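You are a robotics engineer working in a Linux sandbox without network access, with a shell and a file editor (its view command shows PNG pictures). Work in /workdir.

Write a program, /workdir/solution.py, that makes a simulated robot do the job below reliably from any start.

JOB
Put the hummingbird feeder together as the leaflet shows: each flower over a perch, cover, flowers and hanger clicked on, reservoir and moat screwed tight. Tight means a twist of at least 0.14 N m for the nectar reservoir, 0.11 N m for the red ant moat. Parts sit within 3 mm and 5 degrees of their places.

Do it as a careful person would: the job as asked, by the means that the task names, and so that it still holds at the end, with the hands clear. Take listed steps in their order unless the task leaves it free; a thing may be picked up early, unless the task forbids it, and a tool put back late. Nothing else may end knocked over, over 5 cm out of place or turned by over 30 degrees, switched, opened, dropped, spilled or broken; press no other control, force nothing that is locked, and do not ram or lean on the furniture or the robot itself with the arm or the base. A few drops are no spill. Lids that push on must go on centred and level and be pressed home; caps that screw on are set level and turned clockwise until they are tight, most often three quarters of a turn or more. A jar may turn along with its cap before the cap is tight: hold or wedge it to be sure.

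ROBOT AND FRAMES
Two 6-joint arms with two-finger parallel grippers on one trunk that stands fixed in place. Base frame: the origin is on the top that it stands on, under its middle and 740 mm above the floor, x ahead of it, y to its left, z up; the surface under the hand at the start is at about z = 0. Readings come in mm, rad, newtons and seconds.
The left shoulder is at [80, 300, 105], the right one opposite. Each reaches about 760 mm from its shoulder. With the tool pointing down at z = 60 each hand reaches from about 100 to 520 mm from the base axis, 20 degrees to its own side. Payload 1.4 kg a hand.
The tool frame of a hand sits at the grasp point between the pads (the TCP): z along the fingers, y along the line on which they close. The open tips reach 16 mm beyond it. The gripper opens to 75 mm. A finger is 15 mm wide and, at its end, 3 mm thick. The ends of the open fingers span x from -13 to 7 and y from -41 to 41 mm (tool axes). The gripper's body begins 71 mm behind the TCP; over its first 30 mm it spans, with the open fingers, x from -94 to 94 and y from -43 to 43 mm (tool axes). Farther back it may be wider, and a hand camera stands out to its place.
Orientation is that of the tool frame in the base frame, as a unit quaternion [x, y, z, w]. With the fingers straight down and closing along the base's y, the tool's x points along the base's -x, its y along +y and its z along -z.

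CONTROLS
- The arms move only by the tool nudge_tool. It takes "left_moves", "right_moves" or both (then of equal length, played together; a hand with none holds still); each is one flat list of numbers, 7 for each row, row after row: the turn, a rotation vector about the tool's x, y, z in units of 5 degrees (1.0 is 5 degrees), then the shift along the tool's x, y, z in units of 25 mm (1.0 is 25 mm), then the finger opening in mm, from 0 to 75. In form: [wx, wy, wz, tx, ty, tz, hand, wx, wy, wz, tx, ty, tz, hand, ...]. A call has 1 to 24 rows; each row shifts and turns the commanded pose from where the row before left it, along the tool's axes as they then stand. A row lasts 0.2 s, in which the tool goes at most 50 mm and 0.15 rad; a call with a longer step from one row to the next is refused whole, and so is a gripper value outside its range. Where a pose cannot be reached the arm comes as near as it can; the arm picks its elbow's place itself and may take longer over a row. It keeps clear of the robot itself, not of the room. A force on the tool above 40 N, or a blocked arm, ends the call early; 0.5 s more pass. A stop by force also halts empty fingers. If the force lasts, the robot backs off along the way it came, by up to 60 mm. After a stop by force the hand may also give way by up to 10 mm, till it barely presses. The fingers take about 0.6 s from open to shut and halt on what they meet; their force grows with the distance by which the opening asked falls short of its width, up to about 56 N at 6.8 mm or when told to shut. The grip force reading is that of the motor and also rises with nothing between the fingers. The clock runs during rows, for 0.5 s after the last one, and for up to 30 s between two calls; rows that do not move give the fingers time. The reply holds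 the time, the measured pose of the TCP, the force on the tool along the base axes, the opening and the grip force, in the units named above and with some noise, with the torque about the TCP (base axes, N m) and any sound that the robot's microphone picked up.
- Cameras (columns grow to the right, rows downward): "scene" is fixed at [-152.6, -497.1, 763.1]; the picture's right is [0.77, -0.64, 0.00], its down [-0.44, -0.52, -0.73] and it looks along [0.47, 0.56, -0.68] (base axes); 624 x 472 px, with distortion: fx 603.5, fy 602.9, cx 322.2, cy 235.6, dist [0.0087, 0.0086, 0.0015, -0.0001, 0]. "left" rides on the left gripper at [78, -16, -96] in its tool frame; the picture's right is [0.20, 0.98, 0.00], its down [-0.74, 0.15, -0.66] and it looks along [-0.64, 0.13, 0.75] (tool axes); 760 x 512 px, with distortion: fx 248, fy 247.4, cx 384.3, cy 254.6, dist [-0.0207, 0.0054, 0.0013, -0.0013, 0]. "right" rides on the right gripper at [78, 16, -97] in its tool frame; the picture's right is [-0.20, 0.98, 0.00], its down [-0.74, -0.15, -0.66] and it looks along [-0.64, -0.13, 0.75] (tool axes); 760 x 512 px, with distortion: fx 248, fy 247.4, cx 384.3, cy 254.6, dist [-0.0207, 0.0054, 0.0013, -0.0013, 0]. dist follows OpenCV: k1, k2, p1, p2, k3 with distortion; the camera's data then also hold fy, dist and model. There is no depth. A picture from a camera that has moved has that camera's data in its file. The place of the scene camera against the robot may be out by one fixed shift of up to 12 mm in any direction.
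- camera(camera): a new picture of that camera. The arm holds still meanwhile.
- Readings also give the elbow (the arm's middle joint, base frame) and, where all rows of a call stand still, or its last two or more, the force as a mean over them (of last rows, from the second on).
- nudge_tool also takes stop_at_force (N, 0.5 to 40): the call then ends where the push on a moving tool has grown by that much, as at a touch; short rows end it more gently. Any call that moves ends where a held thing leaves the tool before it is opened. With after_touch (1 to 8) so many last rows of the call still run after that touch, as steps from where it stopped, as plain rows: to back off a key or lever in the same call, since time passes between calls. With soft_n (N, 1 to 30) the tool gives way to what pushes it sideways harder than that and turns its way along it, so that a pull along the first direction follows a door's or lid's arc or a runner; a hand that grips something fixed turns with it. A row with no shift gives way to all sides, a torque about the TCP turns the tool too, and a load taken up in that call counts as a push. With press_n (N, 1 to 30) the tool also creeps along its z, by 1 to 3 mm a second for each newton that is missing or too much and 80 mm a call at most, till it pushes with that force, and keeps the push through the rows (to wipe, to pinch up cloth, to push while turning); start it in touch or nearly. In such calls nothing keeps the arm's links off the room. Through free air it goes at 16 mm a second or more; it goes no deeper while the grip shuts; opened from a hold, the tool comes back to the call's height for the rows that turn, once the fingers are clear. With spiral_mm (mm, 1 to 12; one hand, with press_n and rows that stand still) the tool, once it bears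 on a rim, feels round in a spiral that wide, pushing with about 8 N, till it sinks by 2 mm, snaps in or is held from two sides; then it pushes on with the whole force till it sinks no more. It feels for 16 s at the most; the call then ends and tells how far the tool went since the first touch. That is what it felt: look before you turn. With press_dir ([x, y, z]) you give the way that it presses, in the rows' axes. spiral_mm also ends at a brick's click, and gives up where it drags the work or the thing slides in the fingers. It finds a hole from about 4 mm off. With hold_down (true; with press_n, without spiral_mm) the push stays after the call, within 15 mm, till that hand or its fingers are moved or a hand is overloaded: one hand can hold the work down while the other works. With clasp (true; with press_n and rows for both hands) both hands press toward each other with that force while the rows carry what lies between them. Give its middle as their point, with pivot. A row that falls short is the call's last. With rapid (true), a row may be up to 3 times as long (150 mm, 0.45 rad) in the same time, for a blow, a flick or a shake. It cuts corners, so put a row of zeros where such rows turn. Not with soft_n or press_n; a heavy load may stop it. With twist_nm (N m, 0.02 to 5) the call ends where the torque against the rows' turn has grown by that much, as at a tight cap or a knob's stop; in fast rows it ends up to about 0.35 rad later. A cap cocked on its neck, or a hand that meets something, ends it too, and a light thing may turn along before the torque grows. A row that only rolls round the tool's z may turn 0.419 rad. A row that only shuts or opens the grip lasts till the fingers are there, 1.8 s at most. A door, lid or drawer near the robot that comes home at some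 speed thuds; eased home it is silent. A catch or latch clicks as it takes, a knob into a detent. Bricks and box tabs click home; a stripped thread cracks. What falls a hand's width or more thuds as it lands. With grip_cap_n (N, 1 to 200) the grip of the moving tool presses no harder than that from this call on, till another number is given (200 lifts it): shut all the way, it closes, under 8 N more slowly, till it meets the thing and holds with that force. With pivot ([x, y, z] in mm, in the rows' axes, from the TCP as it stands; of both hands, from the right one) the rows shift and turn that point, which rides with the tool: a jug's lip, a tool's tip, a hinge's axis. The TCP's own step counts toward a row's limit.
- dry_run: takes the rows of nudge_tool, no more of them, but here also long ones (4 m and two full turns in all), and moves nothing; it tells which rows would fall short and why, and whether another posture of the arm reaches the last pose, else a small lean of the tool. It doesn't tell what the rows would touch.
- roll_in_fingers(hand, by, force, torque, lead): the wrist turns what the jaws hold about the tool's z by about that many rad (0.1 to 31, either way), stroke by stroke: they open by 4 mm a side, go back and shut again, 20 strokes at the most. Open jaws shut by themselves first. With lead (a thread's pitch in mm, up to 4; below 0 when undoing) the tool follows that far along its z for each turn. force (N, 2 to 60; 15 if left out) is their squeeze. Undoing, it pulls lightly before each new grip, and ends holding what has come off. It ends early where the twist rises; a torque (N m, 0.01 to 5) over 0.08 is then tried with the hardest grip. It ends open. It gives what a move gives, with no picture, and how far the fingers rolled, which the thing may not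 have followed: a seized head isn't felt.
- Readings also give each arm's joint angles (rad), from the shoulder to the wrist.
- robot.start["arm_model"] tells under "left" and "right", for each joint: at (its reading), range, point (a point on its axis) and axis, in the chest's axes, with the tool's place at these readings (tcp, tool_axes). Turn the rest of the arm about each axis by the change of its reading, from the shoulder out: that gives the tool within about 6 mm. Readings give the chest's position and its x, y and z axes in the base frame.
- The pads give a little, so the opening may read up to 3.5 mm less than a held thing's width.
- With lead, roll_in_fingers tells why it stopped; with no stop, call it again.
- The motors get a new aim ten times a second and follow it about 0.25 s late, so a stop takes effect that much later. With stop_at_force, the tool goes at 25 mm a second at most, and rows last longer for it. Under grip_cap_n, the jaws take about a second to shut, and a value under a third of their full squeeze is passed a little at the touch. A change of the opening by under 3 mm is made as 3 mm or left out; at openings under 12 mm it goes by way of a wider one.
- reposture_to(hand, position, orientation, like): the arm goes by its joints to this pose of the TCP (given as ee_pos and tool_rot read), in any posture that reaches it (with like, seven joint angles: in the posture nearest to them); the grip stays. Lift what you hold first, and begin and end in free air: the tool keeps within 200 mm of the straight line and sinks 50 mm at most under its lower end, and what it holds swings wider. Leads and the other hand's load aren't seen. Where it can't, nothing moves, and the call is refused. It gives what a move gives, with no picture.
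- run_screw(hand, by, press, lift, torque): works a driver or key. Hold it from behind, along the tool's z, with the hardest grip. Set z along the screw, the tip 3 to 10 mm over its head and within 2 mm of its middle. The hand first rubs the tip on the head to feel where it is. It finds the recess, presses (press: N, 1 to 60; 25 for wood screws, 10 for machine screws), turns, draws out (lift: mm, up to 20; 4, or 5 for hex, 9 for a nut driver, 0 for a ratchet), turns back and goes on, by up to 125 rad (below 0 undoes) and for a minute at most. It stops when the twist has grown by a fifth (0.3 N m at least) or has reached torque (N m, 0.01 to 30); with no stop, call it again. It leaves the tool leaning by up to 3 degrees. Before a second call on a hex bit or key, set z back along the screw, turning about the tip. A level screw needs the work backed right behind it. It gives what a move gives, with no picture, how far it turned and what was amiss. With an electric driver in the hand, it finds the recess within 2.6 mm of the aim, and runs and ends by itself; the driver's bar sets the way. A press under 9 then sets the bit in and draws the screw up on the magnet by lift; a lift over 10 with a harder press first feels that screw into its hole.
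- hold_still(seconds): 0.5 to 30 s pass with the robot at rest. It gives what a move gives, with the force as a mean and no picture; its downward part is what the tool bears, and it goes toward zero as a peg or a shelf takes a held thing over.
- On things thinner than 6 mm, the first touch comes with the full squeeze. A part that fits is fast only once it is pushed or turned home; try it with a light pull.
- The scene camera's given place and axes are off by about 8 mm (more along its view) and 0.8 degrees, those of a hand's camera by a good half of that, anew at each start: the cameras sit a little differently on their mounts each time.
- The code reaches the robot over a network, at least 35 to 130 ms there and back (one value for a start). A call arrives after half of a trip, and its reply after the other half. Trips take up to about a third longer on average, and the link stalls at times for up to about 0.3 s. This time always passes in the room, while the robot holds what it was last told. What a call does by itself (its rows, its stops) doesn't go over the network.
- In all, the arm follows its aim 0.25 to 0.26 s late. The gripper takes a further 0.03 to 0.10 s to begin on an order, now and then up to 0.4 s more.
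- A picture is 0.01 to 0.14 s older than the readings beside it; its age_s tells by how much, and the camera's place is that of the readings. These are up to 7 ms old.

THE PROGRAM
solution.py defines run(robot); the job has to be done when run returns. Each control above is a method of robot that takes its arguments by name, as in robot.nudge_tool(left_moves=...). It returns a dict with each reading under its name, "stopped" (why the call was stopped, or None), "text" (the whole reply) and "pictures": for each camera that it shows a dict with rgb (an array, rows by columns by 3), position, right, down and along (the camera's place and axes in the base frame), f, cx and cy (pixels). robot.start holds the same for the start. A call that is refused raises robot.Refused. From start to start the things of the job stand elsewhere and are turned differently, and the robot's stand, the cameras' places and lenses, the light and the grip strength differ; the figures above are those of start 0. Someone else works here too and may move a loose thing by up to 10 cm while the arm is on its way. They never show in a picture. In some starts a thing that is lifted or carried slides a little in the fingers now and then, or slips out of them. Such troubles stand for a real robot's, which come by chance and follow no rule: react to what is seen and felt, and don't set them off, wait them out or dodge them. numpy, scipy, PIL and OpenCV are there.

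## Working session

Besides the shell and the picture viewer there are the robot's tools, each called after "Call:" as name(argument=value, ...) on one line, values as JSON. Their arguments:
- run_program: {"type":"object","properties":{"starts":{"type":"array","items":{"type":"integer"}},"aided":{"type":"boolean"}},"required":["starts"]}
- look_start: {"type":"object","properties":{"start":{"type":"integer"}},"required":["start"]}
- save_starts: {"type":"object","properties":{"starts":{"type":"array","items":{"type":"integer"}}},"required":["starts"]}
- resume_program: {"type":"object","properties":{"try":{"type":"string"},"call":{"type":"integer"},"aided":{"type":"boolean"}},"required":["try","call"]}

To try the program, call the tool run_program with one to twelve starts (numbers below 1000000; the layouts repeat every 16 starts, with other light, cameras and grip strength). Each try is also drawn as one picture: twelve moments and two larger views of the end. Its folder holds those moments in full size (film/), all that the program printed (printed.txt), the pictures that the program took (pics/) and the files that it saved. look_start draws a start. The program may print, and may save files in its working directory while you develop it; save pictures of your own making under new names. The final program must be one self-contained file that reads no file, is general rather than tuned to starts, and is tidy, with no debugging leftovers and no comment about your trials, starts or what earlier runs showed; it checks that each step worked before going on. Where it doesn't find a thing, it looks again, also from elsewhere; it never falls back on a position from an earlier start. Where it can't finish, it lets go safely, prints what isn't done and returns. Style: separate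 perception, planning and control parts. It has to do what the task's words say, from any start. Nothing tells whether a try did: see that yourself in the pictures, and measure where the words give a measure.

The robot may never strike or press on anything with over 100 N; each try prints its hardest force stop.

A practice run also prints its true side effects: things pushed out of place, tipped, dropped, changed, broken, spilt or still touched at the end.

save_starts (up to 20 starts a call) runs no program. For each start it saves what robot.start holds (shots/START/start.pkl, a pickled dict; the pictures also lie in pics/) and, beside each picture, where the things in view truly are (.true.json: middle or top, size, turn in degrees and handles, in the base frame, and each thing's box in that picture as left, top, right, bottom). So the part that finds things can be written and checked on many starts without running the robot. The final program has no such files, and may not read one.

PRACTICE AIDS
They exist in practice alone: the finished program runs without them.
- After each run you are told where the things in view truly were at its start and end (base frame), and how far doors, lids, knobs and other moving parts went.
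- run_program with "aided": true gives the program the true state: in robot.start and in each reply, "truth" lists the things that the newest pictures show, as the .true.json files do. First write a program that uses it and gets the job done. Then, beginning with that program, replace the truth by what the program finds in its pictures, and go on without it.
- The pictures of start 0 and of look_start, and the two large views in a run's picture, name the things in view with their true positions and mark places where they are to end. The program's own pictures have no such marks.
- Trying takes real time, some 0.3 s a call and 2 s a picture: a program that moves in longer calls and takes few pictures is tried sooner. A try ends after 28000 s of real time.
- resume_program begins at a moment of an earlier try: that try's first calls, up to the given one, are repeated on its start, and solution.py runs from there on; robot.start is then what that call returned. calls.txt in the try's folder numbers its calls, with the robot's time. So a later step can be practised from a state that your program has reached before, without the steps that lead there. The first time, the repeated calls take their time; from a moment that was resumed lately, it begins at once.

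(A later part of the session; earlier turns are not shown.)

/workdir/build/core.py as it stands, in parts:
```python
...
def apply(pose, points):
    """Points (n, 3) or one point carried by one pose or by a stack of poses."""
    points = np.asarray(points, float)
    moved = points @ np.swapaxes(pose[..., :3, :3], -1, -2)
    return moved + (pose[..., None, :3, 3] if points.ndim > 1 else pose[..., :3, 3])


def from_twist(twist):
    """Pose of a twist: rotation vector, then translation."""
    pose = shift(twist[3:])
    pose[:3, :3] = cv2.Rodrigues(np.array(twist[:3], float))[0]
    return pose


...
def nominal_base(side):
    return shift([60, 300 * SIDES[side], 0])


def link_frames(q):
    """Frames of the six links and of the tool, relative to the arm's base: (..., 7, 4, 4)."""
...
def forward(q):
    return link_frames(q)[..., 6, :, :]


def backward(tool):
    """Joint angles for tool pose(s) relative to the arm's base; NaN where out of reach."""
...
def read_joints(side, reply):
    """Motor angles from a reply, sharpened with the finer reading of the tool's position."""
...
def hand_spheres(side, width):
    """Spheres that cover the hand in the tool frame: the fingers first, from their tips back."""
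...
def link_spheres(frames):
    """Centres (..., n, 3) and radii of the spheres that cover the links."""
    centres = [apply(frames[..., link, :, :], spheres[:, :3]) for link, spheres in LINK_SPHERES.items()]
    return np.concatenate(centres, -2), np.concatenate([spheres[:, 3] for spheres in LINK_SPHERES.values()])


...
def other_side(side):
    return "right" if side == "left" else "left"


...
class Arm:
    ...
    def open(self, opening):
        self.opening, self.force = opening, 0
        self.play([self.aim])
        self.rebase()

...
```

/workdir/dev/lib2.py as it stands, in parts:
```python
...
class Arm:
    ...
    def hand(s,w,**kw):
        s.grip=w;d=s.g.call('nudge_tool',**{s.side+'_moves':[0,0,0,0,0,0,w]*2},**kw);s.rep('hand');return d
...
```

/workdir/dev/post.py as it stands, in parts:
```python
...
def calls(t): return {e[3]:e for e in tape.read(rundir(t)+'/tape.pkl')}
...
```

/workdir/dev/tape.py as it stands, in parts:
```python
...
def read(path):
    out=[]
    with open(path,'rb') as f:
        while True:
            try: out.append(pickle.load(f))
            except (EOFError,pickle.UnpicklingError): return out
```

View /tmp/a.png

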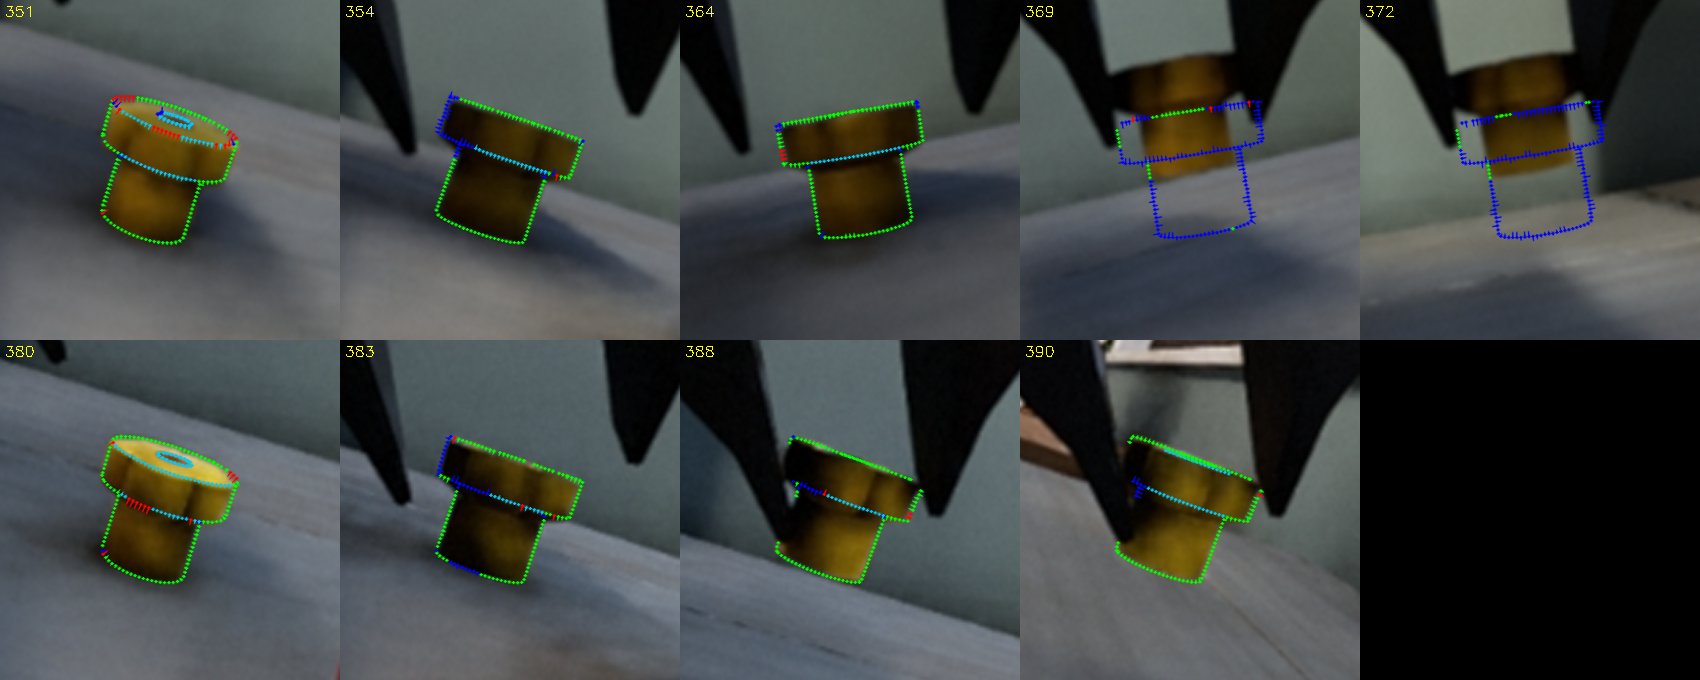

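```bash
cd /workdir; cat > /tmp/dq.py <<'E'
np.set_printoptions(precision=2)
def show(t,a,b,side):
  C=calls(t);P=None
  for n in range(a,b):
    e=C[n]
    if e[0]=='camera': print(n,'look');continue
    q=read_joints(side,e[2])
    if side+'_moves' in e[1]:
      rows=np.reshape(e[1][side+'_moves'],(-1,7));M=np.eye(4)
      for r in rows: M=M@from_twist(r[:6]*ROW_UNITS)
      if P is not None:
        want=backward(P@M);print(n,'ask',(want-q0)/DEG,'got',(q-q0)/DEG,'dp',(forward(q)-P)[:3,3],'q2',round(q[2]/DEG),[k for k in e[1] if 'moves' not in k],e[2][side+'_grip_width'])
    P,q0=forward(q),q
E
dev/pp <<'E'
exec(open('/tmp/dq.py').read())
show('057_start75',379,388,'right')
show('057_start75',527,537,'right')
show('057_start78',416,426,'right')
show('057_start78',575,585,'right')
# friction of the wrist pitch by tilt, from reversals in small plain or soft moves
R=[]
for d in sorted(glob.glob('/workdir/runs/05[67]*')):
    t=os.path.basename(d);C=calls(t);last=C[0][2]
    for n in sorted(C)[1:]:
        e=C[n]
        if e[0]=='camera': continue
        s='left' if 'left_moves' in e[1] else 'right';q0,q=read_joints(s,last),read_joints(s,e[2]);last=e[2]
        rows=np.reshape(e[1][s+'_moves'],(-1,7));M=np.eye(4)
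        for r in rows: M=M@from_twist(r[:6]*ROW_UNITS)
        ask=(backward(forward(q0)@M)-q0)/DEG
        if len(rows)<=4 and abs(e[2][s+'_wrist_force'][2])<3 and 'press_n' not in e[1] and .5<abs(ask[3])<2: R.append((np.arccos(-forward(q)[2,2].clip(-1,1))/DEG,'soft_n' in e[1],ask[3],(q-q0)[3]/DEG))
R=np.array(R)
for soft in (0,1):
  for a,b in ((0,15),(15,30),(30,45),(45,65),(65,100)):
    m=(R[:,0]>=a)&(R[:,0]<b)&(R[:,1]==soft)
    if m.sum(): l=(R[m,2]-R[m,3])*np.sign(R[m,2]);print(soft,a,b,m.sum(),np.percentile(l,[10,50,90]))
E
```

```text
380 look
381 ask [ 0.33  0.61 -1.12 -0.89  1.74  0.93] got [ 0.23  0.78 -1.78 -0.28  0.67  0.18] dp [6.09 1.39 5.62] q2 58 [] 42.3
382 ask [ 0.61  6.77 -5.   -1.33  0.75  0.46] got [ 0.53  6.31 -4.12 -2.    1.03  0.4 ] dp [ 13.74   4.98 -34.68] q2 54 [] 42.3
383 look
384 ask [ 0.08  0.89 -1.72  1.92 -1.4  -0.01] got [ 0.16  1.07 -2.31  1.59 -0.51 -0.  ] dp [1.84 3.71 0.05] q2 52 [] 42.3
385 ask [-0.19 -0.35  0.54 -0.    0.    0.  ] got [-0.15  0.01  0.42  0.13 -0.18  0.  ] dp [-1.58 -1.53 -3.78] q2 52 [] 42.3
386 ask [-0. -0.  0. -0.  0.  0.] got [ 0.01 -0.01  0.57 -0.23 -0.    0.12] dp [-1.36 -0.01 -3.53] q2 53 ['grip_cap_n'] 26.4
387 ask [-0.58 -7.34  6.23  0.73 -0.7  -1.14] got [-0.53 -6.77  5.5   1.02 -0.62 -0.4 ] dp [-14.73  -6.31  32.66] q2 58 [] 26.4
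527 look
529 ask [ -0.35  75.86 -62.89 -45.39  -3.5   -1.66] got [ -0.72  75.65 -62.13 -46.31  -3.2   -1.55] dp [ 437.57    4.1  -108.98] q2 42 [] 67.8
530 look
531 ask [ 0.29  0.59 -2.02  1.02  0.89 -0.22] got [ 0.45  0.8  -1.88  1.22  0.5  -0.17] dp [1.12 3.66 1.1 ] q2 40 [] 67.8
532 ask [ -0.21   0.3   11.3  -12.58  -1.04   0.04] got [ -0.33   0.32  10.49 -11.81  -0.39  -0.23] dp [  3.51  -2.89 -45.88] q2 50 [] 67.8
533 ask [ 0.37 -0.37  0.57  0.01  0.    0.  ] got [ 0.23 -0.19  1.   -0.39 -0.13  0.  ] dp [-2.23  3.05 -4.01] q2 51 [] 67.8
534 ask [-0. -0.  0. -0.  0. -0.] got [ 0.03 -0.22  0.09 -0.12 -0.01 -0.06] dp [0.33 0.32 2.17] q2 51 ['grip_cap_n'] 48.0
535 ask [ -0.17   0.04 -12.18  12.86   0.72   0.6 ] got [ -0.08   0.42 -13.69  13.41   0.02   0.05] dp [ 0.46 -0.9  56.24] q2 38 [] 48.0
536 look
417 ask [-0.06 -1.47 -8.67 10.54 -0.    0.05] got [ 0.11 -1.2  -8.6  10.3   0.06 -0.12] dp [-1.17 -0.94 45.11] q2 87 ['soft_n'] 42.0
418 look
419 ask [-56.64  38.7  -42.41 -45.27  -0.77  -8.3 ] got [-56.51  38.28 -42.2  -44.89  -0.68  -7.51] dp [ 454.45 -299.89  -50.39] q2 44 [] 42.0
420 look
421 ask [-0.07  0.62 -0.25 -1.17  1.1  -0.42] got [-0.08  0.81 -0.28 -0.79  0.39 -0.4 ] dp [ 2.67 -2.6  -4.89] q2 44 [] 42.0
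422 ask [ 0.03  0.29  6.73 -6.5   0.02  0.02] got [ 0.02  0.21  6.57 -6.72  0.22  0.  ] dp [ -1.22  -0.26 -30.84] q2 51 [] 42.0
423 ask [ 0.  0. -0.  0.  0.  0.] got [ 0.09  0.05 -0.01 -0.06  0.06 -0.06] dp [ 0.25  0.77 -0.31] q2 51 ['grip_cap_n'] 26.2
424 ask [-0.02 -0.34 -7.    7.87 -0.84 -0.01] got [-0.04  0.32 -7.11  7.11 -0.16  0.05] dp [ 1.18 -0.09 27.82] q2 43 [] 26.2
425 look
576 look
577 ask [-0.36 -0.67  1.85 -2.37  0.94 -0.  ] got [-0.38 -0.16  1.7  -2.4   0.17 -0.11] dp [ 1.9  -4.67 -3.5 ] q2 65 [] 23.8
578 ask [ 0.88 11.93 -9.91 -1.53  0.65  1.13] got [ 0.66 11.71 -9.8  -1.48  0.53  0.11] dp [ 28.85   9.94 -52.71] q2 55 [] 23.8
579 look
580 ask [ 0.18  0.01  0.51 -0.01  0.   -0.  ] got [ 0.17  0.25 -0.32  0.1   0.12 -0.  ] dp [ 0.3   1.69 -0.87] q2 55 [] 23.8
581 ask [ 0.04 -0.5   0.41  0.   -0.    0.  ] got [ 0.01 -0.07 -0.15  0.01 -0.    0.  ] dp [0.54 0.25 1.84] q2 55 [] 23.8
582 ask [ 0.  0. -0.  0.  0.  0.] got [ 0.05 -0.01 -0.    0.17  0.1   0.  ] dp [-0.47  0.27 -0.43] q2 55 ['grip_cap_n'] 6.6
583 ask [ -0.85 -12.01  10.25   2.93  -1.36   0.07] got [ -0.81 -11.97  11.04   2.1   -1.03  -0.  ] dp [-34.73 -10.93  44.53] q2 66 [] 6.3
584 look
0 0 15 17 [-0.18  0.14  0.67]
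0 15 30 13 [0.02 0.51 1.04]
0 30 45 10 [-0.5   0.16  0.51]
0 45 65 9 [0.16 0.48 0.91]
1 0 15 567 [-0.23  0.37  1.07]
1 15 30 171 [-0.07  0.47  1.09]
1 30 45 110 [-0.03  0.6   1.11]
1 45 65 52 [-0.06  0.74  1.31]
1 65 100 131 [-0.57  0.24  1.13]
```

```bash
cd /workdir; dev/pp <<'E'
np.set_printoptions(precision=0)
def sph(side,d):
    fr=nominal_base(side)@link_frames(read_joints(side,d));L,r=link_spheres(fr);hand=hand_spheres(side,round(d[side+'_grip_width']))
    return np.r_[L,apply(fr[6],hand[:,:3])],np.r_[r,hand[:,3]]
def gaps(s,d):
    c,r=sph(s,d);c2,r2=sph(other_side(s),d);out=[]
    for name,(C,R) in (('pole',(POLE_SPHERES[:,:3],POLE_SPHERES[:,3])),('other',(c2,r2))):
        D=(cdist(c,C)-r[:,None]-R)[BASE_SPHERES:];i,j=np.unravel_index(D.argmin(),D.shape);out.append((name,round(D.min()),int(i+BASE_SPHERES),int(j)))
    D=(cdist(c[29:],c[:UPPER_SPHERES])-r[29:,None]-r[:UPPER_SPHERES]);out.append(('self',round(D.min())))
    return out
near=[]
for d in sorted(glob.glob('/workdir/runs/05[3-7]*')):
    t=os.path.basename(d)
    try: c=calls(t)
    except Exception: continue
    for n in sorted(c)[1:]:
        if c[n][0]=='camera': continue
        s='left' if 'left_moves' in c[n][1] else 'right'
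        hit=[l for l in c[n][2]['text'].split('\n') if 'meet' in l or 'leant' in l]
        g=gaps(s,c[n][2])
        if hit: print(t,n,s,g,hit[0][60:150])
        elif g[1][1]<35: near.append((t[4:],n,g[1][1:]))
print(len(near));seen=set()
for t,n,g in near:
    if (t,n//15) not in seen: seen.add((t,n//15));print(t,n,g,end='; ')
E
```

```text
054_start33 86 right [('pole', 52, 108, 7), ('other', 26, 85, 13), ('self', 184)] ow 6 (row 6: the arm would meet the other arm; short by 6.0 mm and 0.017 rad)
056_start48 680 left [('pole', 136, 34, 1), ('other', 29, 25, 13), ('self', 144)] w 10 (row 10: the arm would meet the other arm; short by 7.0 mm and 0.035 rad)
056_start53 199 left [('pole', 134, 10, 7), ('other', 11, 64, 3), ('self', 286)] w 2 (row 2: the arm would meet the robot's body; short by 7.0 mm and 0.017 rad)
056_start53 200 left [('pole', 132, 10, 7), ('other', 11, 72, 3), ('self', 293)] w 3 (row 3: the arm would meet the robot's body; short by 5.0 mm and 0.0 rad)
056_start53 201 left [('pole', 132, 10, 7), ('other', 10, 72, 3), ('self', 294)] w 1 (row 1: the arm would meet the robot's body; short by 2.0 mm and 0.0 rad)
056_start53 202 left [('pole', 132, 10, 7), ('other', 10, 72, 3), ('self', 294)] w 1 (row 1: the arm would meet the robot's body; short by 4.0 mm and 0.0 rad)
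057_start76 625 right [('pole', 59, 17, 7), ('other', 41, 25, 5), ('self', 186)] ow 3 (row 3: the arm would meet the robot's body; short by 2.0 mm and 0.0 rad)
057_start76 626 right [('pole', 59, 17, 7), ('other', 40, 25, 5), ('self', 187)] ow 1 (row 1: the arm would meet the robot's body; short by 3.0 mm and 0.0 rad)
057_start76 627 right [('pole', 59, 17, 7), ('other', 40, 25, 5), ('self', 187)] ow 1 (row 1: the arm would meet the robot's body; short by 3.0 mm and 0.0 rad)
057_start76 634 right [('pole', 61, 17, 7), ('other', 40, 25, 5), ('self', 188)] ow 4 (row 4: the arm would meet the robot's body; short by 7.0 mm and 0.0 rad)
057_start76 635 right [('pole', 61, 17, 7), ('other', 40, 25, 5), ('self', 189)] ow 1 (row 1: the arm would meet the robot's body; short by 4.0 mm and 0.0 rad)
057_start76 636 right [('pole', 61, 17, 7), ('other', 40, 25, 5), ('self', 189)] ow 1 (row 1: the arm would meet the robot's body; short by 4.0 mm and 0.0 rad)
59
start32 261 (22, 25, 108); start43 362 (34, 85, 34); start44 107 (32, 25, 85); start47 260 (33, 25, 94); start47 280 (34, 25, 101); start48 252 (34, 25, 108); start49 370 (32, 25, 93); start49 375 (30, 108, 3); start49 425 (29, 25, 86); start51 696 (24, 97, 21); start52 382 (31, 25, 94); start53 197 (6, 54, 3); start53 409 (23, 85, 88); start59 237 (27, 95, 78); start59 240 (34, 95, 34); start60 195 (34, 108, 78); start59 380 (29, 85, 84); start73 89 (34, 25, 89); start73 90 (32, 25, 89); start73 191 (32, 25, 92); start73 198 (34, 25, 92); start73 211 (32, 25, 98); start75 174 (34, 25, 16); start75 192 (34, 25, 6); start78 297 (33, 25, 85); start79 206 (31, 25, 94); start79 210 (34, 25, 94); 
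```

```bash
cd /workdir; ls; wc -l src/*; grep -n "def \|^class " src/80_task.py
```

```text
build
dev
lay.py
map.py
pics
runs
shots
solution.py
src
start0
    20 src/00_head.py
   210 src/10_geometry.py
   107 src/20_shapes.py
   141 src/30_kinematics.py
   158 src/40_edges.py
   272 src/45_search.py
   225 src/50_filter.py
   457 src/55_world.py
   200 src/60_room.py
   408 src/65_grasps.py
   294 src/70_control.py
   573 src/80_task.py
  3065 total
14:class Scout:
17:    def __init__(self, rig):
20:    def park(self, side):
25:    def survey(self):
37:    def look_at(self, points, weights, distances, subjects=(), shunned=(), sides=SIDES):
47:    def look_at_part(self, body, shunned=(), sides=SIDES):
52:    def make_out(self, body, tried=None):
64:    def search(self, kinds):
72:    def find(self, kind):
83:class Handler:
86:    def __init__(self, rig, scout):
90:    def free_hands(self, but, keep_clear):
98:    def release(self):
109:    def let_go(self, arm, opening):
114:    def approach(self, body, move, hover):
118:        def correction():
145:    def take(self, body, move):
158:    def bring(self, body, goals, fixed=()):
178:    def set_down(self, body, move):
192:    def stow(self, body, keep_clear, fixed=()):
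201:class Step:
215:    def seats(self):
219:    def is_low(self):
224:    def engaged(self):
228:    def seat_of(self, body):
244:class Defeat(Exception):
248:class Job:
251:    def __init__(self, robot):
258:    def run(self):
271:    def persist(self, action, *arguments, patience=16):
286:    def keep_clear(self):
290:    def stand_down(self):
302:    def look_round(self):
308:    def place_basin(self):
322:    def in_hand(self):
325:    def on_feeder(self, kind):
328:    def host_of(self, step):
331:    def is_done(self, step):
334:    def advance(self, step):
356:    def goals_for(self, step):
367:    def choose(self, candidates, goals):
369:        def cost(body):
374:    def tool_over(self, step, body, move, seat, height):
379:    def line_up(self, step, body, move, seat, second_look):
396:    def feeder_seen(self):
399:    def put_on(self, step, body, move, seat):
430:    def square_up(self, step, arm, tool_at):
439:    def press(self, step, arm, body, tool, grip):
446:    def misfit(self, step, body):
452:    def examine(self, step, body):
478:    def grasp_on_top(self, body, move):
485:    def press_again(self, step, body):
502:    def press_stack(self):
517:    def screw(self, step, body):
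554:    def note_stroke(self, step, body, screwed, along):
561:    def review(self):
572:def run(robot):
```

```bash
cd /workdir; sed -n 1,330p src/80_task.py
```

```text
# ======================================================================================
# The task: looking, handling parts, and the steps of the leaflet
# ======================================================================================

# Postures for a first look round: the arm's turn inward, the hand's reach and height, its pitch and its turn inward.
SURVEY = ((12, 230, 200, 20, -45), (0, 270, 250, 38, 0), (48, 250, 220, 28, 12), (58, 190, 160, 5, 35),
          (25, 190, 150, 12, -80), (0, 205, 185, 15, 0))
JUST_GRASPED = np.array([0.02, 0.03, 0.04, 1.2, 0.3, 0.8])
JUST_LET_GO = np.array([0.04, 0.04, 0.06, 1.5, 1.5, 2])
SEATED = np.array([0.005, 0.005, 0.02, 0.25, 0.25, 0.3])
SNUG_TWIST, TIGHT_TWIST = 0.22, 0.3  # as read at the wrist, friction included


class Scout:
    """Moves the hands' cameras to where they are needed."""

    def __init__(self, rig):
        self.rig, self.world, self.arms = rig, rig.world, rig.arms

    def park(self, side):
        arm = self.arms[side]
        if norm((arm.model.angles - PARKED) * JOINT_REACH) > 30:
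            arm.travel(PARKED)

    def survey(self):
        for side, arm in self.arms.items():
            for pan, reach, height, pitch, yaw in SURVEY:
                inward = -SIDES[side] * DEG
                if arm.travel(backward(spin(pan * inward) @ shift([reach, 0, height])
                                       @ tool_down(yaw * inward, pitch * DEG))):
                    self.rig.look(side)
        self.rig.look("scene")
        for _ in range(6):
            if self.world.missing():
                self.search(self.world.missing())

    def look_at(self, points, weights, distances, subjects=(), shunned=(), sides=SIDES):
        """Takes a picture of some points with a free hand. Returns its side, or None if no hand can."""
        options = [(value, side, q) for side in sides if not self.arms[side].held
                   for value, q in viewpoints(self.world, side, points, weights, distances, subjects, shunned)]
        for _, side, q in sorted(options, key=lambda option: -option[0]):
            if self.arms[side].travel(q):
                self.rig.look(side)
                return side
        return None

    def look_at_part(self, body, shunned=(), sides=SIDES):
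        points = apply(body.world, body.kind.shape.samples(body.kind.shape.radius // 2))
        nearest = 110 + 1.2 * min(body.kind.shape.radius, 100)
        return self.look_at(points, np.ones(len(points)), (nearest, 2.2 * nearest), [body], shunned, sides)

    def make_out(self, body, tried=None):
        """Looks at a thing from up to three new places until it shows plainly. Tells whether it did."""
        tried = [] if tried is None else tried
        for _ in range(3):
            side = self.look_at_part(body, tried)
            if body not in self.world.bodies or side is None:
                return False
            tried.append(self.world.cameras[side].world[:3, 3])
            if body.seen and body.confirmed and body.turn_known:
                return True
        return False

    def search(self, kinds):
        """Looks for things of these kinds where one was glimpsed, or else where no camera has looked yet."""
        lead = next((body for body in self.world.bodies if body.kind in kinds and not body.confirmed), None)
        if lead is None:
            self.look_at(self.world.floor.places, self.world.floor.interest, (230, 480))
        elif not self.make_out(lead) and lead in self.world.bodies and lead.kind is not LEAFLET:
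            self.world.dismiss(lead)

    def find(self, kind):
        """The parts of a kind that lie about. Searches until there is one."""
        for _ in range(6):
            found = [body for body in self.world.of_kind(kind) if body.confirmed and not body.parent]
            if found:
                return found
            self.search([kind])
        self.world.reconsider(kind)
        raise Setback(f"no {kind.name} in sight")


class Handler:
    """Takes parts, carries them and puts them down."""

    def __init__(self, rig, scout):
        self.rig, self.world, self.arms, self.scout = rig, rig.world, rig.arms, scout
        self.failed_grasps = []

    def free_hands(self, but, keep_clear):
        """Puts down what a hand holds, unless it is of one kind and held well. Opens fingers that were left shut."""
        for arm in self.arms.values():
            if arm.held and (arm.held.kind is not but or arm.held.attempts > 1):
                self.stow(arm.held, keep_clear)
            elif not arm.held and arm.opening == 0:
                self.let_go(arm, min(arm.model.width + 20, 75))

    def release(self):
        """Lowers what a hand still holds until it bears on something, and lets it go there."""
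        for arm in self.arms.values():
            body = arm.held
            if body:
                pose = resting(body.kind, body.world)
                arm.lower(pose @ inverse(body.pose))
                body.anchor(None, body.world, ON_TABLE + GLIDE)
            if arm.opening == 0:
                self.let_go(arm, min(arm.model.width + 20, 75))

    def let_go(self, arm, opening):
        arm.open(opening)
        arm.withdraw()
        self.rig.look(arm.side)

    def approach(self, body, move, hover):
        """Brings the open fingers round a part, with a look on the way. Returns the tool pose."""
        arm, grip, planned = self.arms[move.side], move.grip, body.world

        def correction():
            if body not in self.world.bodies:
                raise Setback(f"the {body.kind.name} isn't where it was")
            motion = nearest_equivalent(body.world, planned, body.kind.period) @ inverse(planned)
            if not (alike(motion @ move.tool, move.tool, 20, 12 * DEG)
                    and is_clear(self.world, move.side, body, motion @ move.tool, grip.opening)):
                raise Setback(f"the {body.kind.name} lies otherwise than was thought")
            return motion
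        self.scout.park(other_side(move.side))
        arm.opening = grip.opening
        arm.travel_to(hover)
        self.rig.look(move.side)
        if body in self.world.bodies and not (body.seen and body.turn_known) and (body.root is body or body.absent):
            self.failed_grasps.append(move)
            if not self.scout.make_out(body) and body in self.world.bodies and not body.parent:
                self.world.dismiss(body)
            raise Setback(f"the {body.kind.name} didn't show plainly")
        hover, tool = correction() @ np.array([hover, move.tool])
        if not alike(hover, arm.tool, 3, 3 * DEG):
            arm.glide(hover)
        arm.glide(tool)
        if grip in FAR_GRIPS:
            self.rig.look(move.side)
            tool = correction() @ move.tool
        arm.settle(tool, grip.point, 1.2)
        return tool

    def take(self, body, move):
        arm, grip = self.arms[move.side], move.grip
        tool = self.approach(body, move, move.hover)
        self.failed_grasps.append(move)
        arm.close(grip)
        self.failed_grasps.pop()
        pose = inverse(arm.tool) @ body.world
        pose[Y, 3] += grip.point[Y] - apply(pose, grip.height * UP)[Y]
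        body.grip, body.unsettled, body.fast, body.attempts, body.presses = grip, False, False, 0, 0
        body.anchor(arm.model, arm.tool @ pose, JUST_GRASPED)
        arm.glide(grip.lifted(tool, move.lift))
        self.rig.look(move.side)

    def bring(self, body, goals, fixed=()):
        """Gets a part into a hand that can set it on one of its goals. Returns that move."""
        for _ in range(12):
            if body not in self.world.bodies:
                raise Setback(f"the {body.kind.name} isn't where it was")
            router, held = Router(self.world, body, goals, fixed), isinstance(body.parent, ArmModel)
            move = router.place() if held else router.pick(self.failed_grasps)
            if move is None:
                raise Setback(f"no way to move the {body.kind.name}")
            if held and move.goal is not None:
                return move
            if held:
                self.set_down(body, move)
            elif move.blockers:
                self.stow(move.blockers[0], [*goals.keep_clear, (body.middle, body.kind.shape.radius + 70)],
                          (*fixed, body))
            else:
                self.take(body, move)
        raise Setback(f"the {body.kind.name} doesn't get nearer to its place")

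    def set_down(self, body, move):
        arm, pose, opening = self.arms[move.side], resting(body.kind, move.tool @ body.pose), body.grip.opening
        self.scout.park(other_side(move.side))
        arm.travel_to(move.hover)
        self.rig.look(move.side)
        pose = nearest_equivalent(pose, move.tool @ body.pose, body.kind.period)
        tool = off_table(move.side, pose @ inverse(body.pose), opening)
        if crowding(self.world, body, pose, 3) or not is_clear(self.world, move.side, body, tool, arm.model.width):
            raise Setback(f"the place for the {body.kind.name} isn't free")
        arm.glide(raised(tool, 4))
        arm.ease(raised(tool, arm.lower(tool)))
        body.anchor(None, pose, ON_TABLE + GLIDE)
        self.let_go(arm, opening)

    def stow(self, body, keep_clear, fixed=()):
        """Puts a part out of the way. keep_clear lists circles (centre, radius)."""
        poses = free_poses(self.world, body, keep_clear, 6)
        if len(fixed) > 3 or not len(poses):
            raise Setback(f"no room to put the {body.kind.name} aside")
        self.set_down(body, self.bring(body, Goals(poses, keep_clear=keep_clear), fixed))


@dataclass(frozen=True, eq=False)
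class Step:
    """A step of the leaflet: how the parts of a kind go onto their host."""
    kind: Kind
    host: Kind
    seat: tuple           # where its foot ends in the host's frame; four of a kind sit a quarter turn apart
    entry: float          # the height over the seat at which it meets its host
    rest: float           # the height at which it rests until it is pressed or screwed down
    steepness: float      # the most that the tool may lean as it is put on, in degrees
    period: float = 0     # the turn that is as good as none; 0 if any turn will do
    push: float = 0       # the hardest press
    clicks: bool = False
    lead: float = 0       # the pitch of its thread

    @property
    def seats(self):
        return spin(np.arange(self.kind.count) * QUARTER) @ shift(self.seat)

    @property
    def is_low(self):
        """Whether the part can be pushed sideways without levering the cover off."""
        return self.host in (BASIN, COVER) and not self.lead

    @property
    def engaged(self):
        """The height under which it can't be standing on the rim."""
        return (self.entry + self.rest) / 2

    def seat_of(self, body):
        """The seat that a part on its host is nearest to, in the host's frame."""
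        return self.seats[norm(self.seats[:, :3, 3] - body.pose[:3, 3]).argmin()]


STEPS = (
    Step(BAFFLE, BASIN, (0, 0, 4.3), entry=15.5, rest=0, steepness=40, push=5),
    Step(COVER, BASIN, (0, 0, 19), entry=7, rest=1.5, steepness=30, period=QUARTER, push=35, clicks=True),
    Step(PERCH, BASIN, (PEG_RADIUS, 0, 4.3), entry=16.5, rest=0, steepness=40, period=2 * np.pi, push=14),
    Step(FLOWER, COVER, (SPIGOT_RADIUS, 0, 11), entry=10.5, rest=3, steepness=30, push=32, clicks=True),
    Step(RESERVOIR, COVER, (0, 0, 13.4), entry=15.5, rest=5.3, steepness=100, lead=2.75),
    Step(MOAT, RESERVOIR, (0, 0, 137), entry=11.5, rest=4, steepness=45, lead=1.33),
    Step(HANGER, MOAT, (0, 0, 28), entry=11.5, rest=1.5, steepness=100, push=29, clicks=True))
MISHAPS = (Setback, ArithmeticError, LookupError, ValueError)  # odd pictures or readings can upset the numerics


class Defeat(Exception):
    """A step keeps going wrong."""


class Job:
    """Works through the leaflet."""

    def __init__(self, robot):
        self.rig = Rig(robot)
        self.world, self.arms = self.rig.world, self.rig.arms
        self.scout = Scout(self.rig)
        self.handler = Handler(self.rig, self.scout)
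        self.site, self.surveyed, self.reviewed = None, False, False

    def run(self):
        try:
            self.persist(self.look_round)
            self.persist(self.place_basin)
            for step in STEPS:
                self.persist(self.advance, step)
            self.persist(self.review)
            print("The feeder is put together.")
        except Defeat as reason:
            left = [step.kind.name for step in STEPS if not self.is_done(step)]
            print(f"Giving up: {reason}. Not done: {', '.join(left) or 'the last check'}.")
        self.stand_down()

    def persist(self, action, *arguments, patience=16):
        """Repeats an action until it reports that it is done."""
        reason = "no progress"
        for _ in range(3 * patience):
            try:
                if action(*arguments):
                    return
            except MISHAPS as setback:
                print(f"Trying again: {setback}.")
                reason, patience = setback, patience - 1
                if not patience:
                    break
        raise Defeat(reason)

    @property
    def keep_clear(self):
        centre = self.world.feeder.world if self.world.feeder else self.site
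        return [] if centre is None else [(centre[:3, 3], FEEDER_RADIUS + 15)]

    def stand_down(self):
        """Leaves both hands empty, open and away from the work."""
        for clear_hands in [partial(self.handler.free_hands, None, self.keep_clear)] * 3 + [self.handler.release] * 3:
            try:
                clear_hands()
                for side in SIDES:
                    self.scout.park(side)
                return
            except MISHAPS as setback:
                print(f"Trying again: {setback}.")
        print("The hands couldn't be cleared.")

    def look_round(self):
        if not self.surveyed:
            self.scout.survey()
            self.surveyed = True
        return True

    def place_basin(self):
        """Stands the basin where both arms can work on it."""
        if not self.world.feeder:
            self.handler.free_hands(BASIN, self.keep_clear)
            basin = self.in_hand() or self.scout.find(BASIN)[0]
            if self.site is None:
                self.site = choose_site(self.world, basin)
            self.handler.set_down(basin, self.handler.bring(basin, Goals(self.site[None], keep_clear=self.keep_clear)))
            if basin.seen and norm((basin.world - self.site)[:3, 3]) < 20:
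                self.world.feeder = basin
        return bool(self.world.feeder)

    # The steps

    def in_hand(self):
        return next((arm.held for arm in self.arms.values() if arm.held), None)

    def on_feeder(self, kind):
        return [body for body in self.world.of_kind(kind) if isinstance(body.parent, Body)]

    def host_of(self, step):
        return self.world.feeder if step.host is BASIN else self.on_feeder(step.host)[0]
```

```bash
cd /workdir; sed -n 330,573p src/80_task.py
```

```text
    def is_done(self, step):
        return sum(body.fast and not body.unsettled for body in self.on_feeder(step.kind)) == step.kind.count

    def advance(self, step):
        """Does the next thing that a step needs. Tells whether the step is done."""
        if POP in self.rig.sounds and self.world.is_covered():
            self.press_stack()
        if self.is_done(step):
            return True
        self.handler.free_hands(step.kind, self.keep_clear)
        body = self.in_hand() or next((body for body in self.on_feeder(step.kind) if body.unsettled or not body.fast),
                                      None)
        if body is None or body is self.in_hand() or body.unsettled and not self.examine(step, body):
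            candidates = [body] if body else self.scout.find(step.kind)
            seats, goals = self.goals_for(step)
            body = self.choose(candidates, goals)
            move = self.handler.bring(body, goals)
            body.attempts += 1
            self.put_on(step, body, move, seats[move.goal])
        elif step.lead and not body.fast:
            self.screw(step, body)
        elif not body.fast:
            self.press_again(step, body)
        return False

    def goals_for(self, step):
        """The step's free seats in the host's frame, and the same as goals for the planner."""
        taken = [body.pose[:3, 3] for body in self.on_feeder(step.kind) if not body.unsettled]
        seats = np.array([seat for seat in step.seats if all(norm(seat[:3, 3] - place) > 20 for place in taken)])
        costs = 0.0
        if step.kind is HANGER:
            seats = seats @ spin(BEARINGS)
            costs = press_costs(self.world, HANGER, self.host_of(step).world @ seats)
        return seats, Goals(raised(self.host_of(step).world @ seats, step.rest), costs, step.entry - step.rest + 16,
                            step.steepness * DEG, self.keep_clear)

    def choose(self, candidates, goals):
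        """The part that is easiest to bring."""
        def cost(body):
            move = Router(self.world, body, goals).pick(self.handler.failed_grasps)
            return move.cost if move else np.inf
        return min(candidates, key=cost) if len(candidates) > 1 else candidates[0]

    def tool_over(self, step, body, move, seat, height):
        """The tool pose at which the part in the hand is at a height over a seat."""
        pose = nearest_equivalent(self.host_of(step).world @ seat, move.tool @ body.pose, step.period)
        return raised(pose, height) @ inverse(body.pose)

    def line_up(self, step, body, move, seat, second_look):
        """Brings the part in the hand just over its seat, by what one camera or both show."""
        arm, host, cameras = self.arms[move.side], self.host_of(step), [move.side]
        self.rig.look(move.side)
        if second_look or not self.feeder_seen() or self.world.uncertainty(body, host) > 0.9:
            cameras += filter(None, [self.scout.look_at_part(body, sides=[other_side(move.side)])])
        for _ in range(3):
            tool, seated = (self.tool_over(step, body, move, seat, height) for height in (step.entry, step.rest))
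            if not alike(seated, move.tool, 20, 12 * DEG) or not is_clear(self.world, move.side, body, seated,
                                                                          arm.model.width):
                raise Setback(f"the {body.kind.name} or the feeder has shifted")
            if alike(raised(tool, 7), arm.tool, 3, 2.5 * DEG):
                return
            arm.hover(tool, body.pose[:3, 3], 7)
            for camera in cameras:
                self.rig.look(camera)

    def feeder_seen(self):
        return any(body.seen for body in self.world.bodies if body.root is self.world.feeder)

    def put_on(self, step, body, move, seat):
        """Lines the part in the hand up with its seat, lowers it, presses it if it can, and lets it go."""
        arm, tool_at = self.arms[move.side], partial(self.tool_over, step, body, move, seat)
        self.scout.park(other_side(move.side))
        arm.travel_to(move.hover)
        for attempt in range(3):
            self.line_up(step, body, move, seat, attempt > 0 or step.kind.count == 1 and step.kind is not BAFFLE)
            self.rig.sounds.discard(SNAP)
            height = step.rest + arm.insert(tool_at(step.entry), body.pose[:3, 3], step.entry - step.rest)
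            if height >= step.engaged:
                self.world.jolt_feeder()
            if step.is_low and step.engaged <= height < step.entry + 3:
                arm.seek()
                height = (arm.tool - tool_at(0))[Z, 3]
            if height < step.engaged:
                break
            arm.glide(tool_at(step.entry + 15), 30)
        else:
            body.attempts += 1
            raise Setback(f"the {body.kind.name} wouldn't go onto its seat")
        if step.kind is COVER:
            self.square_up(step, arm, tool_at)
        self.world.jolt_feeder()
        if step.push and arm.tool[Z, Z] < -np.cos(46 * DEG):
            self.press(step, arm, body, tool_at(step.rest), body.grip)
        height = 0 if body.fast else min(height, step.rest) if body.presses else height
        arm.ease(tool_at(height))
        body.unsettled = True
        body.anchor(self.host_of(step), tool_at(max(height, 0)) @ body.pose, JUST_LET_GO)
        self.handler.let_go(arm, body.grip.opening)

    def square_up(self, step, arm, tool_at):
        """Checks how the cover is turned as it rests on the basin, since it won't turn once it has clicked."""
        for _ in range(3):
            self.rig.look(arm.side)
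            if abs(heading(tool_at(0) @ inverse(arm.tool))) < 1.3 * DEG:
                return
            arm.ease(tool_at(step.rest + 2))
            arm.lower(tool_at(step.rest))

    def press(self, step, arm, body, tool, grip):
        """Presses harder and harder, until the part has clicked or the step's limit is reached."""
        for force in np.arange(5, step.push + 1, 3):
            if not (step.clicks and SNAP in self.rig.sounds):
                arm.bear(force, tool, grip.point)
        body.fast, body.presses = step.clicks and SNAP in self.rig.sounds, body.presses + 1

    def misfit(self, step, body):
        """The seat that a part on the feeder is nearest to, and how far it is from it: sideways, up and round."""
        seat = nearest_equivalent(step.seat_of(body), body.pose, step.period)
        misfit = inverse(seat) @ body.pose
        return seat, norm(misfit[:2, 3]), misfit[Z, 3], heading(misfit)

    def examine(self, step, body):
        """Measures a part that was let go on the feeder, again if it seems amiss. Tells whether it is on a seat."""
        tried = []
        for looks_left in (2, 1, 0):
            seat, sideways, height, turn = self.misfit(step, body)
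            astray = not body.fast and (sideways > 2.5 or height > step.engaged)
            home = height < 2.4 and abs(turn) < 3 * DEG
            if not looks_left or body.seen and not astray and (home or step.clicks or step.lead):
                break
            if not self.scout.make_out(body, tried) and body.absent:
                self.world.forget(body)
                raise Setback(f"the {body.kind.name} is no longer on the feeder")
        if step.lead:
            body.fast &= height < max(2, step.lead)
        elif step.clicks:
            body.fast |= body.presses > 2 and height < step.rest / 2
        else:
            body.fast = home
        if astray or not body.fast and body.presses > 2:
            return False
        pose, deviations = raised(seat, 0 if body.fast else max(height, 0)) @ spin(turn), SEATED * (3 - 2 * body.fast)
        body.unsettled = False
        body.constrain(pose, 3 * SEATED)
        body.anchor(body.parent, body.parent.world @ pose, deviations)
        return True

    def grasp_on_top(self, body, move):
        """Brings the open fingers round a part on the feeder. Returns the tool pose."""
        if move is None:
            raise Setback(f"no way to get at the {body.kind.name} from above")
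        hover = way_out(Room(self.world, move.side, other_parked=True), move.tool, move.grip.opening, 40)
        return self.handler.approach(body, move, hover)

    def press_again(self, step, body):
        """Takes a part that sits on its seat from above, sets it straight and presses it home."""
        move, grip = plan_press(self.world, body), TOP_GRIPS[body.kind]
        tool = self.grasp_on_top(body, move)
        arm = self.arms[move.side]
        arm.close(grip)
        turn = heading(inverse(body.pose) @ nearest_equivalent(step.seat_of(body), body.pose, step.period))
        tool = turned(tool, turn, body.world[:3, 3])
        self.rig.sounds.discard(SNAP)
        self.world.jolt_feeder()
        arm.ease(tool)
        self.press(step, arm, body, tool, grip)
        arm.ease(raised(tool, -step.rest * body.fast))
        body.unsettled = True
        body.anchor(body.parent, body.world @ spin(turn), JUST_LET_GO)
        self.handler.let_go(arm, grip.opening)

    def press_stack(self):
        """Presses the cover and all that is on it home again, after something has popped up."""
        self.handler.free_hands(None, self.keep_clear)
        top = max((body for kind in (COVER, RESERVOIR, MOAT, HANGER) for body in self.on_feeder(kind)),
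                  key=lambda body: body.middle[Z])
        move, grip = plan_press(self.world, top), TOP_GRIPS[top.kind]
        tool = self.grasp_on_top(top, move)
        arm = self.arms[move.side]
        arm.close(grip)
        for force in np.arange(5, max(step.push for step in STEPS) + 1, 3):
            arm.bear(force, tool, grip.point)
        self.rig.sounds.discard(POP)
        arm.bear(0, tool, grip.point)
        self.handler.let_go(arm, grip.opening)

    def screw(self, step, body):
        """Turns a part clockwise, stroke by stroke, until it is tight.

        The hand presses the feeder onto the table, whose friction then holds it against the twist.
        """
        (centre, radius), = self.keep_clear
        for thing in filter(is_loose, list(self.world.bodies)):
            if norm(apply(thing.world, thing.kind.shape.vertices)[:, :2] - centre[:2]).min() < radius - 8:
                self.handler.stow(thing, self.keep_clear)
        (move, arc), grip = plan_stroke(self.world, body), TOP_GRIPS[body.kind]
        tool = self.grasp_on_top(body, move)
        arm, grasp, point = self.arms[move.side], inverse(body.world) @ tool, grip.point
        parts, snug = int(np.ceil(arc / (35 * DEG))), False
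        for _ in range(int((step.rest / step.lead + 2) * 2 * np.pi / arc) + 1):
            arm.close(grip)
            axis, swept, along = body.world[:3, 3], 0, 0
            arm.bear(4, tool, point)
            while swept < arc - 1e-6 and not body.fast:
                arm.bear(7 if snug else 4, turned(tool, -swept, axis), point, -arc / parts, 0 if snug else step.lead)
                body.fast = snug and arm.twist > TIGHT_TWIST
                swept, along = swept + arc / parts, along + arc / parts * (snug + (arm.twist > SNUG_TWIST)) / 2
                snug = arm.twist > SNUG_TWIST
            arm.bear(0, turned(tool, -swept, axis), point)
            self.note_stroke(step, body, swept - along, along)
            if body.fast:
                body.unsettled = True
                body.anchor(body.parent, body.world, JUST_LET_GO)
                self.handler.let_go(arm, grip.opening)
                self.scout.look_at_part(body)
                return
            arm.open(grip.opening)
            self.rig.look(move.side)
            tool = nearest_equivalent(body.world, tool @ inverse(grasp), 0) @ grasp
            arm.swing(tool, swept, body.world[:3, 3])
            arm.settle(tool, point, 2.5)
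        raise Setback(f"the {body.kind.name} doesn't get tight")

    def note_stroke(self, step, body, screwed, along):
        """Expects the part to have gone down its thread, and the feeder to have turned along."""
        sunk = min(screwed * step.lead / (2 * np.pi), max(body.pose[Z, 3] - step.seat[Z], 0))
        body.anchor(body.parent, raised(body.world, -sunk), 2 * SEATED)
        feeder = self.world.feeder
        feeder.anchor(None, feeder.world @ spin(-along), ON_TABLE + [0, 0, 0.03 + min(along, 0.2), 3, 3, 0])

    def review(self):
        """Measures once more how the perches stand, since only friction holds them."""
        step = next(step for step in STEPS if step.kind is PERCH)
        if not self.reviewed:
            self.reviewed = True
            for body in self.on_feeder(PERCH):
                body.unsettled, body.seen = True, False
                body.anchor(body.parent, body.world, SEATED + [0, 0, 0.06, 0, 0, 1])
        return self.advance(step)


def run(robot):
    Job(robot).run()
```

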